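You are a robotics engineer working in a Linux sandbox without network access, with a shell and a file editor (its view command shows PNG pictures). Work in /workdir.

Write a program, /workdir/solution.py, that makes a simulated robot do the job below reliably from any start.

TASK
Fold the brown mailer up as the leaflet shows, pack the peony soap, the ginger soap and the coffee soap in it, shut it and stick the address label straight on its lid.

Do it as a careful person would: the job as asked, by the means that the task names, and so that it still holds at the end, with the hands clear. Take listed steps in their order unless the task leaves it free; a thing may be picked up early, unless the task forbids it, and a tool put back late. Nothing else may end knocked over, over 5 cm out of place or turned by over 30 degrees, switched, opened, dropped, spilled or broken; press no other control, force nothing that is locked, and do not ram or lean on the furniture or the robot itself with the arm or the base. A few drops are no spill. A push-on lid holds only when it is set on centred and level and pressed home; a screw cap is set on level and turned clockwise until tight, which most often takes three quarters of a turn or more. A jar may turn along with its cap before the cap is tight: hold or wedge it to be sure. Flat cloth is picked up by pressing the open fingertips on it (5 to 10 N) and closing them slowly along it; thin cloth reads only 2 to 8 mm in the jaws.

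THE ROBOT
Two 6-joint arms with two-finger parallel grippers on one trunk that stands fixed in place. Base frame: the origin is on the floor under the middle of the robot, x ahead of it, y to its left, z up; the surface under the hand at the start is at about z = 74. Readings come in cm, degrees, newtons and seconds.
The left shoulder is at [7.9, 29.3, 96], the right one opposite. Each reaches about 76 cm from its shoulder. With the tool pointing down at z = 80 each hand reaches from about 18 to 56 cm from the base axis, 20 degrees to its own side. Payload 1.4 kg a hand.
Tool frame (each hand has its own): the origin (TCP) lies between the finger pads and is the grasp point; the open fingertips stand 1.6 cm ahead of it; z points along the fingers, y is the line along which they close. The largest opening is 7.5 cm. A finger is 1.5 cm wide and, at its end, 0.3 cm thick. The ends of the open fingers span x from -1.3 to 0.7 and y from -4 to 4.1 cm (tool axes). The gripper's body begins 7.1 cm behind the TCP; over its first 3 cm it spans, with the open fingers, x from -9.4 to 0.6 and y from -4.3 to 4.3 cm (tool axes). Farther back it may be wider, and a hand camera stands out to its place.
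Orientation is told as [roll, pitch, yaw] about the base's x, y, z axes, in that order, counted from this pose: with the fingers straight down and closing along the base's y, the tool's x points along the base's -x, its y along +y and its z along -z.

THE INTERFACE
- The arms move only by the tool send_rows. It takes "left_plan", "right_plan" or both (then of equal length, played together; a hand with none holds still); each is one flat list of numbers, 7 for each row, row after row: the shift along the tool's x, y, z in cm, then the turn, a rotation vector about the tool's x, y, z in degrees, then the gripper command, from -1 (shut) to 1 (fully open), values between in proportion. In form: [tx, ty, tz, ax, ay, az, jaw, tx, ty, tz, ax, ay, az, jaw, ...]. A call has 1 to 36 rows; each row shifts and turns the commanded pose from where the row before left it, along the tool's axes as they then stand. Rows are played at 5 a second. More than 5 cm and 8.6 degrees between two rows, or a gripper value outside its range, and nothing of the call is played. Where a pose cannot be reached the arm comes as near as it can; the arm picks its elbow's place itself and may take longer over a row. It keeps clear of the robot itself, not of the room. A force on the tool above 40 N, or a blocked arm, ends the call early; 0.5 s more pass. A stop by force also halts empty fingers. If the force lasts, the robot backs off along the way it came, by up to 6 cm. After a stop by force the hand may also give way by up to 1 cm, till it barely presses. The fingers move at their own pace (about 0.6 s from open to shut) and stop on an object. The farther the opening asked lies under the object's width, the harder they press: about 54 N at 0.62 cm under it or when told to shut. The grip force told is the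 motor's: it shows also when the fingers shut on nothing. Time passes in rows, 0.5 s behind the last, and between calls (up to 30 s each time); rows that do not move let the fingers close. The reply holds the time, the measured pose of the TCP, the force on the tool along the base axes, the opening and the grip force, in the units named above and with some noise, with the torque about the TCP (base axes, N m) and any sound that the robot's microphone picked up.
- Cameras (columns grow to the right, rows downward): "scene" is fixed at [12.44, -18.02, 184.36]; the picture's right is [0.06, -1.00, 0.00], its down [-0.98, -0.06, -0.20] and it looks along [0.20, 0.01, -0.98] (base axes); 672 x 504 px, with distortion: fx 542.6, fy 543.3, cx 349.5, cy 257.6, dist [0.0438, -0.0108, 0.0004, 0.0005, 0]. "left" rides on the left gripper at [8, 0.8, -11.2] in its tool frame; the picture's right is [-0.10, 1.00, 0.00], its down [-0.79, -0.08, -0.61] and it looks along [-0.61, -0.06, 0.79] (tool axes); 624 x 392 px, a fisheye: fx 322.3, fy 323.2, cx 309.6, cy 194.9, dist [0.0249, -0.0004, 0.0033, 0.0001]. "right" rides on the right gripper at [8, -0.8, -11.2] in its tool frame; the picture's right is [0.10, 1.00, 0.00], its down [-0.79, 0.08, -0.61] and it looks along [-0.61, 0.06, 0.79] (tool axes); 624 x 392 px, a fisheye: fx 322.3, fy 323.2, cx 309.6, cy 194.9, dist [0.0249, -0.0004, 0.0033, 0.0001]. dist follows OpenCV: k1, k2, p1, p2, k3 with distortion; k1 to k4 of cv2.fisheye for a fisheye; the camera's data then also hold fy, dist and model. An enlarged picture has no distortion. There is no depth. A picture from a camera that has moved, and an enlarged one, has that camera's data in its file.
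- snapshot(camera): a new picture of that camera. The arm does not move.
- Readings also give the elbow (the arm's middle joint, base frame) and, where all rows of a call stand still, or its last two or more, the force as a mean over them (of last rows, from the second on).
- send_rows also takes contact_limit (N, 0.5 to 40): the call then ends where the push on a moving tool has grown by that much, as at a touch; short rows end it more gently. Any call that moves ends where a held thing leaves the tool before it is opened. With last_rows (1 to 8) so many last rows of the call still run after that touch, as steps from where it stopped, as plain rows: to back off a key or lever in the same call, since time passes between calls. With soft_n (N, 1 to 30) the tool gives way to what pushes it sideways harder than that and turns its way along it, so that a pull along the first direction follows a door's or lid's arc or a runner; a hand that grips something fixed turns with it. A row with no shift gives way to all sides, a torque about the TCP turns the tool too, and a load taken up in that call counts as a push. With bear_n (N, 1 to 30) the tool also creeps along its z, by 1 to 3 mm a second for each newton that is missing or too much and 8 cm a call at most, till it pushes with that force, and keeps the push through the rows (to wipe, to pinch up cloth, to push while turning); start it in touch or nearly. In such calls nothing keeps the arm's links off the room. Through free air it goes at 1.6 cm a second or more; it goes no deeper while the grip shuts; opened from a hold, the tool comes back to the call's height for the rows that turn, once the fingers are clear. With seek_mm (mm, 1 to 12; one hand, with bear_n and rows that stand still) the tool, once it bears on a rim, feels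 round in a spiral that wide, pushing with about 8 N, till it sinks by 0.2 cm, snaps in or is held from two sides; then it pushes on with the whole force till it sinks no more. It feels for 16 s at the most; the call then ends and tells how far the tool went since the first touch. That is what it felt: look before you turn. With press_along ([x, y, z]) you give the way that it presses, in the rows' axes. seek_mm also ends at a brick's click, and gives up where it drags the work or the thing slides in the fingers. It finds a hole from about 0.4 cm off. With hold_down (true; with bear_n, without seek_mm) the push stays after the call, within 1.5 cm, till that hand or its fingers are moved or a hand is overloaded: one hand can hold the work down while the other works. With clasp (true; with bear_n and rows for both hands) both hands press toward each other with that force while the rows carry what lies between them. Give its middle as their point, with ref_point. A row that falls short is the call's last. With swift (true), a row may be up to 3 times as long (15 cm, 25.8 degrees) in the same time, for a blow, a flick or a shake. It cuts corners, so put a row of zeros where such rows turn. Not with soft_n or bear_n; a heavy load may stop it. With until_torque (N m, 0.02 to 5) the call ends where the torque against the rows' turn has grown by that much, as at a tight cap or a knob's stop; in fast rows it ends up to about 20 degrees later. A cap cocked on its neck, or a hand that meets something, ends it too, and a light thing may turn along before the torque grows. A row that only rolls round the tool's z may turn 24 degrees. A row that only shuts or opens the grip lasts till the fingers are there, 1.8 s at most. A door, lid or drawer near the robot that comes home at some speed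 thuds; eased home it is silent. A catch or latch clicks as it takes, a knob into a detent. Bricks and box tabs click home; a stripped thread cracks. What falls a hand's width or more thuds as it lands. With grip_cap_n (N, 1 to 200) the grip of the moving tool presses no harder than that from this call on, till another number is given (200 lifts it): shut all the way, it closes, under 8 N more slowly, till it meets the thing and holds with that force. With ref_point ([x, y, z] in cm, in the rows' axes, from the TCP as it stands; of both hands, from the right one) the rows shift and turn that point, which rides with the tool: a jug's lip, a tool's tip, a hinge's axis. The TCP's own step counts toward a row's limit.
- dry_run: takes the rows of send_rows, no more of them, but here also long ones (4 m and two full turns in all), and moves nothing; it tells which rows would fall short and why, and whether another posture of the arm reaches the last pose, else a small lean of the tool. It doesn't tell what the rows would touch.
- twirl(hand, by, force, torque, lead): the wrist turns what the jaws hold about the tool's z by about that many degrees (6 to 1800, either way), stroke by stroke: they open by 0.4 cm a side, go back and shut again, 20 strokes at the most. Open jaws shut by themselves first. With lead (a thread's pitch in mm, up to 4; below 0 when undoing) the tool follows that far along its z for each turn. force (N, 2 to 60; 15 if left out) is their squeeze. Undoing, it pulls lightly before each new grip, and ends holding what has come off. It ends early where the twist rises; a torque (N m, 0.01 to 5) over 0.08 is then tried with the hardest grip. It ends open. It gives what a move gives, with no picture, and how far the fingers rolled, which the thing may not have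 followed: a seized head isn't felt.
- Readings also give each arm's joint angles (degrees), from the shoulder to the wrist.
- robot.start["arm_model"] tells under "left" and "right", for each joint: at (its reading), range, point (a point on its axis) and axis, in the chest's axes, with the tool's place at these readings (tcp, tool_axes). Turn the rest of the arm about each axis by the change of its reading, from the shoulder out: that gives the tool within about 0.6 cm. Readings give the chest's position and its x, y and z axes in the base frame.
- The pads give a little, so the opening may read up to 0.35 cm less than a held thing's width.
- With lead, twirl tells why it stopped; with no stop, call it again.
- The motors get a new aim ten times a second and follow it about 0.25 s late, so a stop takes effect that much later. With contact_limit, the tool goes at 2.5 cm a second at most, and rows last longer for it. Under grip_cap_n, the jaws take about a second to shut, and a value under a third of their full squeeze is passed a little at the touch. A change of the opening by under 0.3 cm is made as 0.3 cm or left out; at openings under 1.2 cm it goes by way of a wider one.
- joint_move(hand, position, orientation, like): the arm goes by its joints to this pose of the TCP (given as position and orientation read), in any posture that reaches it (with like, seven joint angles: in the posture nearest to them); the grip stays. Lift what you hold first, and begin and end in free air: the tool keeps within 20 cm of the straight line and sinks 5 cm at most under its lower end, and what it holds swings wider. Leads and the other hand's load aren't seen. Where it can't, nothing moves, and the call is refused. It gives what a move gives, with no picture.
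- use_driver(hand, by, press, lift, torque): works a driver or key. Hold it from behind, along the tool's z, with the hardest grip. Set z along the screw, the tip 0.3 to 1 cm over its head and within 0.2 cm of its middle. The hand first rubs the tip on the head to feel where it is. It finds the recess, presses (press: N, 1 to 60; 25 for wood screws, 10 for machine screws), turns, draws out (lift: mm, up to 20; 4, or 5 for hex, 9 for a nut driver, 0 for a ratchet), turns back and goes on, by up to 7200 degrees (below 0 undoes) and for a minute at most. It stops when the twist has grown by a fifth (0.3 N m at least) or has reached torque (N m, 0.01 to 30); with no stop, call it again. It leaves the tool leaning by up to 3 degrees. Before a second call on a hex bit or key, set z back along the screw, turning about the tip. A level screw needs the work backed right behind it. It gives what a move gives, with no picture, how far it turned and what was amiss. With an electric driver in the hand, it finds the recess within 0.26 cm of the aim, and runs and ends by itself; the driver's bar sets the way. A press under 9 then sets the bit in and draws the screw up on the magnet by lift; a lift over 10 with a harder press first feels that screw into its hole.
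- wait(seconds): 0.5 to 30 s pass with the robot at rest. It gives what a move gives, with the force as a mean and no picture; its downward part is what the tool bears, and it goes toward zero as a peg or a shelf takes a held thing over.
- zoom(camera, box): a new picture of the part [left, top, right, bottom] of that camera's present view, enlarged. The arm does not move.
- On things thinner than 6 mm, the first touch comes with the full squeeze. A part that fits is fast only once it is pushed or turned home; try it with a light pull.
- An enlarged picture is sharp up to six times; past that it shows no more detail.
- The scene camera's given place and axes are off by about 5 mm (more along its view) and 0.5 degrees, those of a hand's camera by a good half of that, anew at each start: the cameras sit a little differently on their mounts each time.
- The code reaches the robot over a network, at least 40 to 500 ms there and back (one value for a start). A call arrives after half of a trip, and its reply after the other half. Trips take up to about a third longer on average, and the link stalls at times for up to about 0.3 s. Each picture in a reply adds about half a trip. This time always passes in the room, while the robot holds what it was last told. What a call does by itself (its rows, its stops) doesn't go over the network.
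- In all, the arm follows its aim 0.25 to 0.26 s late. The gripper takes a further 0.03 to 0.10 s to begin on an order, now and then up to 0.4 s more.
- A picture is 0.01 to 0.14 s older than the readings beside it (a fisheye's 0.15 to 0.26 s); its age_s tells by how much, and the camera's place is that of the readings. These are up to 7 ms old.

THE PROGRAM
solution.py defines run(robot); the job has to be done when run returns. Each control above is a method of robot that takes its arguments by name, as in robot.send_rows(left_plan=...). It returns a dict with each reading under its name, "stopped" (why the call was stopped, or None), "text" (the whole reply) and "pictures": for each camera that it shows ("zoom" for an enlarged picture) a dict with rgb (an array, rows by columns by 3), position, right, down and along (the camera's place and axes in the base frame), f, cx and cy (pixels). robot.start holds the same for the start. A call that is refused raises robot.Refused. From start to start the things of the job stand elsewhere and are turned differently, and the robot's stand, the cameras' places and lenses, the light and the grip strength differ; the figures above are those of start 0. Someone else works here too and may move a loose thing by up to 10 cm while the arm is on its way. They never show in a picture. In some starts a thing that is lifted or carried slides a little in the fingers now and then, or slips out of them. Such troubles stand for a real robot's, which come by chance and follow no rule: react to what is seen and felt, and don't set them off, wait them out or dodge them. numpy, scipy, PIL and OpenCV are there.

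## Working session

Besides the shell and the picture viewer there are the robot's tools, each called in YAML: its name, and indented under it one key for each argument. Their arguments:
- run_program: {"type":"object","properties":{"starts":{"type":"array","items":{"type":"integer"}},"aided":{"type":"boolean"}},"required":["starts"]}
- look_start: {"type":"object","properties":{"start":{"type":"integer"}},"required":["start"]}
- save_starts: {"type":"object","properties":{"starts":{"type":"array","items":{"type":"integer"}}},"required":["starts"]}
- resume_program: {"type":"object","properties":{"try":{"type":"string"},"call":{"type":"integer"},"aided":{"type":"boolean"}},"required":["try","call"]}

Start 0 reads:
time: 0.0
left_position: [35.35, 17.86, 95.45]
left_orientation: [0.1, -0.4, -0.3]
left_wrist_force: [-0.6, 0.8, -0.3]
left_torque: [0.02, -0.02, -0.01]
left_width: 7.5
left_gripper_force: 0.0
left_joint angles: [19.9, 18.9, 0.0, 88.2, 72.6, 90.3, 19.6]
left_elbow: [15.9, 26.39, 121.0]
right_position: [30.61, -13.03, 100.05]
right_orientation: [0.7, -0.2, 0.6]
right_wrist_force: [-0.4, -0.5, -0.1]
right_torque: [0.0, -0.04, -0.01]
right_width: 7.5
right_gripper_force: 0.2
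right_joint angles: [30.1, 13.8, 0.0, 84.3, 81.4, 89.5, 29.5]
right_elbow: [13.19, -25.8, 121.6]
chest position: [0.01, -0.01, 95.99]
chest axes: [[1.0, 0.0, 0.0], [0.0, 1.0, 0.0], [0.0, 0.0, 1.0]]
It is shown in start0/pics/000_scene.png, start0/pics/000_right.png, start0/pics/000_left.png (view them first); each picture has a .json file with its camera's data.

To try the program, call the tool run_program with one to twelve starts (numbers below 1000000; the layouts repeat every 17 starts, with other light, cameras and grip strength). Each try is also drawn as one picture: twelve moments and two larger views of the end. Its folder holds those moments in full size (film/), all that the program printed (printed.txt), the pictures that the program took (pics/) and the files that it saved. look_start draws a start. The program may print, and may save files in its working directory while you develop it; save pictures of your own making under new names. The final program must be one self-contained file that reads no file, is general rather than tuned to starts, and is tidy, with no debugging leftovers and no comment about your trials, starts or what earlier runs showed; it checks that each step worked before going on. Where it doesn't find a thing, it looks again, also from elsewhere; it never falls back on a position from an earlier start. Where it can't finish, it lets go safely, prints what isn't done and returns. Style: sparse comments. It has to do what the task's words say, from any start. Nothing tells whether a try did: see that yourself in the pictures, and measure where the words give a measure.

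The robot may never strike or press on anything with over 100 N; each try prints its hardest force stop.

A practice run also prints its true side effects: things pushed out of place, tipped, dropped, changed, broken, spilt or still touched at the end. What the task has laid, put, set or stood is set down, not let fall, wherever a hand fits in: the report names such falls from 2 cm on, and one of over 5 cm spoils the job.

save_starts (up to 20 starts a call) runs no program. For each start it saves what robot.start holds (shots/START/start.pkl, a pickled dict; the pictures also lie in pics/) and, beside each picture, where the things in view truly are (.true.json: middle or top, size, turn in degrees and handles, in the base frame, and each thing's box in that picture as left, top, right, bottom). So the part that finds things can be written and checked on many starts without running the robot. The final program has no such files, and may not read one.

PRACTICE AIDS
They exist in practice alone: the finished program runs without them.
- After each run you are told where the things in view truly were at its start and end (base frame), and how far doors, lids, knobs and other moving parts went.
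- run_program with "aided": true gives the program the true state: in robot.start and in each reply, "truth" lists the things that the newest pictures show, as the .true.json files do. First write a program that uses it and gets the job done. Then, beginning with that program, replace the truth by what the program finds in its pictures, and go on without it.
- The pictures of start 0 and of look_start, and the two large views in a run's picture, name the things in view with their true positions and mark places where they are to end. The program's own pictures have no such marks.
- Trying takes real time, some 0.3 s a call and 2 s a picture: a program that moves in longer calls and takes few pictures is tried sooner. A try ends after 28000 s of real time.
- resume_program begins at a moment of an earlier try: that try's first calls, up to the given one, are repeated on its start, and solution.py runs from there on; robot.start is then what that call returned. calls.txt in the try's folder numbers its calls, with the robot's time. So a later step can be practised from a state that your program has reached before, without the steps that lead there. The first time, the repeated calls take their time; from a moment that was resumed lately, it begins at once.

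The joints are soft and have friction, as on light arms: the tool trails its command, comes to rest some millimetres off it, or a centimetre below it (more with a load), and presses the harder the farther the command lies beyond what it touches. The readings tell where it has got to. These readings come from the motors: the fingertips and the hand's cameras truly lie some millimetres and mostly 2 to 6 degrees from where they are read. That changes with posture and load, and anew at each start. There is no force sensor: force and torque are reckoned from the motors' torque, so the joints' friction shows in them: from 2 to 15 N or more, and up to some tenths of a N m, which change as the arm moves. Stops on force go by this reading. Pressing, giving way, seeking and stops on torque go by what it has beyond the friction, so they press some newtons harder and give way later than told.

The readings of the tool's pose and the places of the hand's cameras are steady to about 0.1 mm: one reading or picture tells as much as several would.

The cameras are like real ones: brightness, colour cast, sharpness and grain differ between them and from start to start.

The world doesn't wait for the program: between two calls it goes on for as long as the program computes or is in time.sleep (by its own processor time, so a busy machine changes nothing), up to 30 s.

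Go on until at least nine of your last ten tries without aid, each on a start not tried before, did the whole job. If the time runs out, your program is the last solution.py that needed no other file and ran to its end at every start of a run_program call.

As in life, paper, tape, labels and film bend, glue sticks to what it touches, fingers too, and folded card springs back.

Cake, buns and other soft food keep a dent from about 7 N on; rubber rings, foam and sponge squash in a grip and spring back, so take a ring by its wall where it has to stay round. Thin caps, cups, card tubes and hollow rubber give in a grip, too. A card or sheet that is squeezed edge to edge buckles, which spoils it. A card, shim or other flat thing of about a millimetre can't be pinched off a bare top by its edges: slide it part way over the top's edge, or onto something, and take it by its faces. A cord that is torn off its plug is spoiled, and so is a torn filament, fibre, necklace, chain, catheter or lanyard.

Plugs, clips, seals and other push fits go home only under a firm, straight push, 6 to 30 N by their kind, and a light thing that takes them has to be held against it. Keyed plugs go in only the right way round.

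```bash
cd /workdir; ls -laR . | head -50; cat start0/pics/*.json; nproc; free -g; python3 -V
```

```text
.:
total 16
drwxr-xr-x  4 agent agent 4096 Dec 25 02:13 .
drwxr-xr-x 22 root  root  4096 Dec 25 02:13 ..
drwxr-xr-x  2 agent agent 4096 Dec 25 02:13 pics
drwxr-xr-x  3 agent agent 4096 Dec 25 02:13 start0

./pics:
total 8
drwxr-xr-x 2 agent agent 4096 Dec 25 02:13 .
drwxr-xr-x 4 agent agent 4096 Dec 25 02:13 ..

./start0:
total 12
drwxr-xr-x 3 agent agent 4096 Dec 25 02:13 .
drwxr-xr-x 4 agent agent 4096 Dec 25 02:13 ..
drwxr-xr-x 2 agent agent 4096 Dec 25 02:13 pics

./start0/pics:
total 1156
drwxr-xr-x 2 agent agent   4096 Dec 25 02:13 .
drwxr-xr-x 3 agent agent   4096 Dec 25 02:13 ..
-rw-r--r-- 1 agent agent    273 Jan  1  1970 000_left.json
-rw-r--r-- 1 agent agent 305507 Jan  1  1970 000_left.png
-rw-r--r-- 1 agent agent    271 Jan  1  1970 000_right.json
-rw-r--r-- 1 agent agent 341918 Jan  1  1970 000_right.png
-rw-r--r-- 1 agent agent    275 Jan  1  1970 000_scene.json
-rw-r--r-- 1 agent agent 509059 Jan  1  1970 000_scene.png
{"position": [27.29, 18.69, 106.57], "right": [0.1047, 0.9945, 0.0023], "down": [0.7821, -0.0838, 0.6176], "along": [0.6143, -0.0628, -0.7866], "f": 322.3, "cx": 309.6, "cy": 194.9, "fy": 323.2, "dist": [0.0249, -0.0004, 0.0033, 0.0001], "model": "fisheye", "age_s": 0.254}{"position": [22.55, -13.98, 111.13], "right": [-0.1062, 0.9943, 0.0114], "down": [0.7845, 0.0768, 0.6154], "along": [0.611, 0.0744, -0.7882], "f": 322.3, "cx": 309.6, "cy": 194.9, "fy": 323.2, "dist": [0.0249, -0.0004, 0.0033, 0.0001], "model": "fisheye", "age_s": 0.19}{"position": [12.44, -18.02, 184.36], "right": [0.0569, -0.9984, 0.0], "down": [-0.9779, -0.0558, -0.2017], "along": [0.2014, 0.0115, -0.9794], "f": 542.6, "cx": 349.5, "cy": 257.6, "fy": 543.3, "dist":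 [0.0438, -0.0108, 0.0004, 0.0005, 0], "model": "radial", "age_s": 0.032}2
               total        used        free      shared  buff/cache   available
Mem:               3           0           3           0           0           3
Swap:              0           0           0
Python 3.13.15
```

View /workdir/start0/pics/000_scene.png

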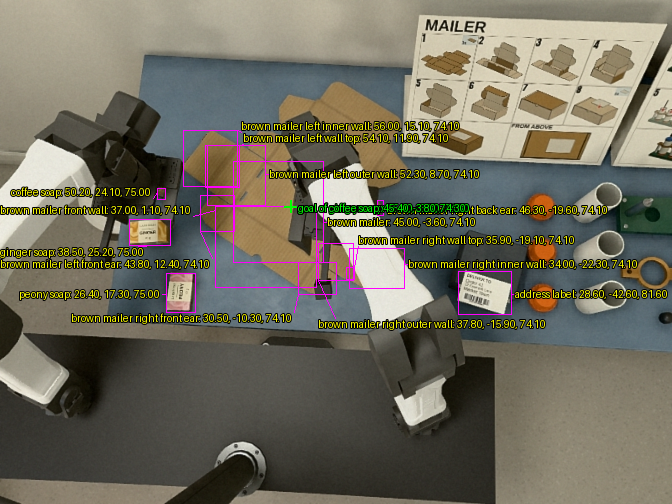

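View /workdir/start0/pics/000_right.png

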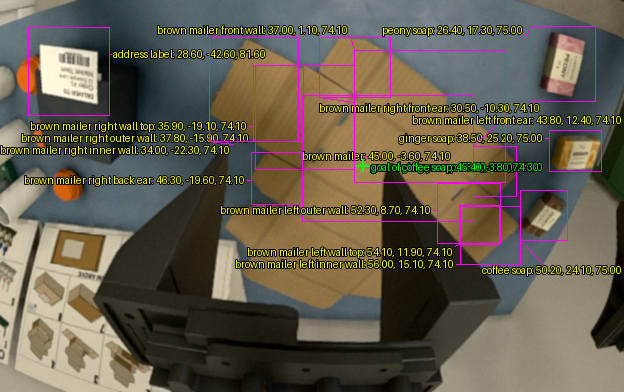

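View /workdir/start0/pics/000_left.png

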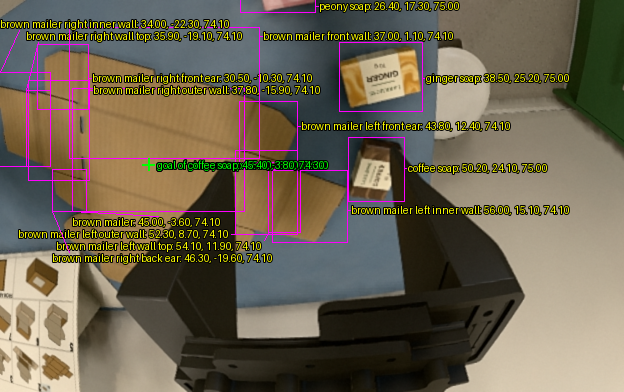

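save_starts:
  starts: [0,1,2,3,4,5,6,7,8,9,10,11,12,13,14,15,16]

```text
shots/0: start.pkl, pics/000_scene.true.json, pics/000_right.true.json, pics/000_left.true.json
shots/1: start.pkl, pics/000_scene.true.json, pics/000_right.true.json, pics/000_left.true.json
shots/2: start.pkl, pics/000_scene.true.json, pics/000_right.true.json, pics/000_left.true.json
shots/3: start.pkl, pics/000_scene.true.json, pics/000_right.true.json, pics/000_left.true.json
shots/4: start.pkl, pics/000_scene.true.json, pics/000_right.true.json, pics/000_left.true.json
shots/5: start.pkl, pics/000_scene.true.json, pics/000_right.true.json, pics/000_left.true.json
shots/6: start.pkl, pics/000_scene.true.json, pics/000_right.true.json, pics/000_left.true.json
shots/7: start.pkl, pics/000_scene.true.json, pics/000_right.true.json, pics/000_left.true.json
shots/8: start.pkl, pics/000_scene.true.json, pics/000_right.true.json, pics/000_left.true.json
shots/9: start.pkl, pics/000_scene.true.json, pics/000_right.true.json, pics/000_left.true.json
shots/10: start.pkl, pics/000_scene.true.json, pics/000_right.true.json, pics/000_left.true.json
shots/11: start.pkl, pics/000_scene.true.json, pics/000_right.true.json, pics/000_left.true.json
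shots/12: start.pkl, pics/000_scene.true.json, pics/000_right.true.json, pics/000_left.true.json
shots/13: start.pkl, pics/000_scene.true.json, pics/000_right.true.json, pics/000_left.true.json
shots/14: start.pkl, pics/000_scene.true.json, pics/000_right.true.json, pics/000_left.true.json
shots/15: start.pkl, pics/000_scene.true.json, pics/000_right.true.json, pics/000_left.true.json
shots/16: start.pkl, pics/000_scene.true.json, pics/000_right.true.json, pics/000_left.true.json
```

```bash
cd /workdir; ls -R shots/0; python3 -c "
import json,pickle
d=json.load(open('shots/0/pics/000_scene.true.json'))
print(json.dumps(d,indent=0)[:100])
for t in (d if isinstance(d,list) else d.get('things',d)): print(t)
s=pickle.load(open('shots/0/start.pkl','rb'))
for k,v in s.items():
    if k!='pictures': print(k,':',v)
for k,v in s['pictures'].items(): print(k,{a:b for a,b in v.items() if a!='rgb'})
"
```

```text
shots/0:
pics
start.pkl

shots/0/pics:
000_left.json
000_left.png
000_left.true.json
000_right.json
000_right.png
000_right.true.json
000_scene.json
000_scene.png
000_scene.true.json
{
"time_s": 0.0,
"things": [
{
"name": "brown mailer",
"centre": [
45.0,
-3.6,
74.1
],
"size": [
21.
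{'name': 'brown mailer', 'centre': [45.0, -3.6, 74.1], 'size': [21.6, 11.8, 0.3], 'yaw': -120.0, 'tilt': 0, 'foot_top_z': [74.0, 74.3], 'box': [233, 161, 323, 262]}
{'name': 'peony soap', 'centre': [26.4, 17.3, 75.0], 'size': [7.6, 4.6, 2.0], 'yaw': 1.0, 'tilt': 0, 'foot_top_z': [74.0, 76.0], 'box': [166, 273, 195, 312]}
{'name': 'brown mailer inside', 'top': [45.4, -3.8, 74.3], 'size': [17.2, 9.1], 'yaw': -120.0}
{'name': 'ginger soap', 'centre': [38.5, 25.2, 75.0], 'size': [7.6, 4.6, 2.0], 'yaw': -83.0, 'tilt': 0, 'foot_top_z': [74.0, 76.0], 'box': [129, 219, 170, 245]}
{'name': 'coffee soap', 'centre': [50.2, 24.1, 75.0], 'size': [7.6, 4.6, 2.0], 'yaw': 161.0, 'tilt': 0, 'foot_top_z': [74.0, 76.0], 'box': [157, 188, 165, 199]}
{'name': 'address label', 'centre': [28.6, -42.6, 81.6], 'size': [9.0, 6.0, 0.0], 'yaw': -104.0, 'tilt': 0, 'foot_top_z': [81.5, 81.6], 'box': [458, 271, 511, 314]}
{'name': 'brown mailer left front ear', 'centre': [43.8, 12.4, 74.1], 'handles': [[45.2, 14.0, 74.1]], 'moves': 'turns', 'axis': [0.86, -0.51, 0.0], 'pivot': [42.3, 10.2, 74.1], 'now': -0.0, 'shut_open': [90.0, 0.0], 'box': [200, 195, 234, 231]}
{'name': 'brown mailer right front ear', 'centre': [30.5, -10.3, 74.1], 'handles': [[29.8, -12.2, 74.1]], 'moves': 'turns', 'axis': [-0.86, 0.51, 0.0], 'pivot': [31.6, -7.9, 74.1], 'now': -0.0, 'shut_open': [90.0, 0.0], 'box': [298, 262, 336, 294]}
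{'name': 'brown mailer right wall top', 'centre': [35.9, -19.1, 74.1], 'moves': 'turns', 'axis': [-0.86, 0.51, 0.0], 'pivot': [36.1, -18.8, 74.1], 'now': 0.0, 'shut_open': [90.0, 0.0], 'box': [346, 267, 354, 279]}
{'name': 'brown mailer right outer wall', 'centre': [37.8, -15.9, 74.1], 'moves': 'turns', 'axis': [-0.86, 0.51, 0.0], 'pivot': [39.5, -12.9, 74.1], 'now': -0.0, 'shut_open': [90.0, 0.0], 'box': [318, 243, 353, 280]}
{'name': 'brown mailer front wall', 'centre': [37.0, 1.1, 74.1], 'moves': 'turns', 'axis': [0.51, 0.86, 0.0], 'pivot': [39.9, -0.6, 74.1], 'now': 0.0, 'shut_open': [90.0, 0.0], 'box': [215, 206, 316, 287]}
{'name': 'brown mailer right inner wall', 'centre': [34.0, -22.3, 74.1], 'handles': [[32.7, -24.5, 74.1]], 'moves': 'turns', 'axis': [-0.86, 0.51, 0.0], 'pivot': [35.7, -19.4, 74.1], 'now': 0.0, 'shut_open': [90.0, 0.0], 'box': [349, 248, 404, 288]}
{'name': 'brown mailer left outer wall', 'centre': [52.3, 8.7, 74.1], 'moves': 'turns', 'axis': [0.86, -0.51, 0.0], 'pivot': [50.5, 5.7, 74.1], 'now': -0.0, 'shut_open': [90.0, 0.0], 'box': [207, 145, 265, 205]}
{'name': 'brown mailer left wall top', 'centre': [54.1, 11.9, 74.1], 'moves': 'turns', 'axis': [0.86, -0.51, 0.0], 'pivot': [54.0, 11.6, 74.1], 'now': 0.0, 'shut_open': [90.0, 0.0], 'box': [205, 145, 239, 187]}
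{'name': 'brown mailer left inner wall', 'centre': [56.0, 15.1, 74.1], 'handles': [[57.3, 17.3, 74.1]], 'moves': 'turns', 'axis': [0.86, -0.51, 0.0], 'pivot': [54.3, 12.2, 74.1], 'now': 0.0, 'shut_open': [90.0, 0.0], 'box': [183, 130, 237, 186]}
{'name': 'brown mailer right back ear', 'centre': [46.3, -19.6, 74.1], 'handles': [[44.9, -21.1, 74.1]], 'moves': 'turns', 'axis': [-0.86, 0.51, 0.0], 'pivot': [47.8, -17.4, 74.1], 'now': 0.0, 'shut_open': [90.0, 0.0], 'box': [377, 200, 383, 215]}
stopped : None
text : time: 0.0
left_position: [35.35, 17.86, 95.45]
left_orientation: [0.1, -0.4, -0.3]
left_wrist_force: [-0.6, 0.8, -0.3]
left_torque: [0.02, -0.02, -0.01]
left_width: 7.5
left_gripper_force: 0.0
left_joint angles: [19.9, 18.9, 0.0, 88.2, 72.6, 90.3, 19.6]
left_elbow: [15.9, 26.39, 121.0]
right_position: [30.61, -13.03, 100.05]
right_orientation: [0.7, -0.2, 0.6]
right_wrist_force: [-0.4, -0.5, -0.1]
right_torque: [0.0, -0.04, -0.01]
right_width: 7.5
right_gripper_force: 0.2
right_joint angles: [30.1, 13.8, 0.0, 84.3, 81.4, 89.5, 29.5]
right_elbow: [13.19, -25.8, 121.6]
chest position: [0.01, -0.01, 95.99]
chest axes: [[1.0, 0.0, 0.0], [0.0, 1.0, 0.0], [0.0, 0.0, 1.0]]
time : 0.0
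left_position : [35.35, 17.86, 95.45]
left_orientation : [0.1, -0.4, -0.3]
left_wrist_force : [-0.6, 0.8, -0.3]
left_torque : [0.02, -0.02, -0.01]
left_width : 7.5
left_gripper_force : 0.0
left_joint angles : [19.9, 18.9, 0.0, 88.2, 72.6, 90.3, 19.6]
left_elbow : [15.9, 26.39, 121.0]
right_position : [30.61, -13.03, 100.05]
right_orientation : [0.7, -0.2, 0.6]
right_wrist_force : [-0.4, -0.5, -0.1]
right_torque : [0.0, -0.04, -0.01]
right_width : 7.5
right_gripper_force : 0.2
right_joint angles : [30.1, 13.8, 0.0, 84.3, 81.4, 89.5, 29.5]
right_elbow : [13.19, -25.8, 121.6]
chest position : [0.01, -0.01, 95.99]
chest axes : [[1.0, 0.0, 0.0], [0.0, 1.0, 0.0], [0.0, 0.0, 1.0]]
arm_model : {'left': {'at': [19.92, 18.9, 0.0, 88.16, 72.58, 90.26, 19.59], 'range': [[-148.0, 173.0], [-88.0, 118.0], [0.0, 0.0], [2.0, 175.0], [-88.0, 88.0], [2.0, 178.0], [-118.0, 118.0]], 'point': [[6.0, 30.0, -4.09], [7.88, 29.32, 0.0], [7.88, 29.32, 0.0], [15.92, 26.4, 24.98], [39.6, 17.83, 23.52], [43.35, 16.47, 16.15], [39.67, 17.82, 12.59]], 'axis': [[0.0, 0.0, -1.0], [0.3406, 0.9402, 0.0], [0.0, 0.0, 0.0], [0.3406, 0.9402, 0.0], [0.3406, 0.9402, 0.0], [0.9402, -0.3406, 0.0063], [-0.0074, -0.0021, 1.0]], 'slides': [False, False, False, False, False, False, False], 'tcp': [35.36, 17.87, -0.54], 'tool_axes': [[-1.0, 0.0057, -0.0074], [0.0057, 1.0, 0.0022], [0.0074, 0.0021, -1.0]]}, 'right': {'at': [30.13, 13.85, 0.0, 84.27, 81.38, 89.5, 29.53], 'range': [[-148.0, 173.0], [-88.0, 118.0], [0.0, 0.0], [2.0, 175.0], [-88.0, 88.0], [2.0, 178.0], [-118.0, 118.0]], 'point': [[6.0, -30.0, -4.09], [7.73, -28.99, 0.0], [7.73, -28.99, 0.0], [13.19, -25.82, 25.63], [34.9, -13.22, 28.11], [38.38, -11.21, 20.75], [34.97, -13.15, 17.18]], 'axis': [[0.0, 0.0, 1.0], [-0.502, 0.8649, 0.0], [0.0, 0.0, 0.0], [-0.502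, 0.8649, 0.0], [-0.502, 0.8649, 0.0], [-0.8649, -0.5019, -0.0088], [0.0032, 0.012, -0.9999]], 'slides': [False, False, False, False, False, False, False], 'tcp': [30.61, -13.04, 4.07], 'tool_axes': [[-0.9999, -0.0106, -0.0033], [-0.0106, 0.9999, 0.012], [0.0032, 0.012, -0.9999]]}}
scene {'position': array([ 12.44, -18.02, 184.36]), 'right': array([ 0.0569, -0.9984,  0.    ]), 'down': array([-0.9779, -0.0558, -0.2017]), 'along': array([ 0.2014,  0.0115, -0.9794]), 'f': 542.6, 'cx': 349.5, 'cy': 257.6, 'fy': 543.3, 'dist': array([ 0.0438, -0.0108,  0.0004,  0.0005,  0.    ]), 'model': 'radial', 'age_s': 0.032}
right {'position': array([ 22.55, -13.98, 111.13]), 'right': array([-0.1062,  0.9943,  0.0114]), 'down': array([0.7845, 0.0768, 0.6154]), 'along': array([ 0.611 ,  0.0744, -0.7882]), 'f': 322.3, 'cx': 309.6, 'cy': 194.9, 'fy': 323.2, 'dist': array([ 0.0249, -0.0004,  0.0033,  0.0001]), 'model': 'fisheye', 'age_s': 0.19}
left {'position': array([ 27.29,  18.69, 106.57]), 'right': array([0.1047, 0.9945, 0.0023]), 'down': array([ 0.7821, -0.0838,  0.6176]), 'along': array([ 0.6143, -0.0628, -0.7866]), 'f': 322.3, 'cx': 309.6, 'cy': 194.9, 'fy': 323.2, 'dist': array([ 0.0249, -0.0004,  0.0033,  0.0001]), 'model': 'fisheye', 'age_s': 0.254}
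```

```bash
cd /workdir; python3 -c "
from PIL import Image
ims=[Image.open(f'shots/{i}/pics/000_scene.png') for i in range(17)]
for k in range(3):
    W=Image.new('RGB',(672*3,504*2))
    for j,im in enumerate(ims[k*6:k*6+6]): W.paste(im,((j%3)*672,(j//3)*504))
    W.save(f'pics/m{k}.png')
"; pip list 2>/dev/null
```

```text
(no output)
```

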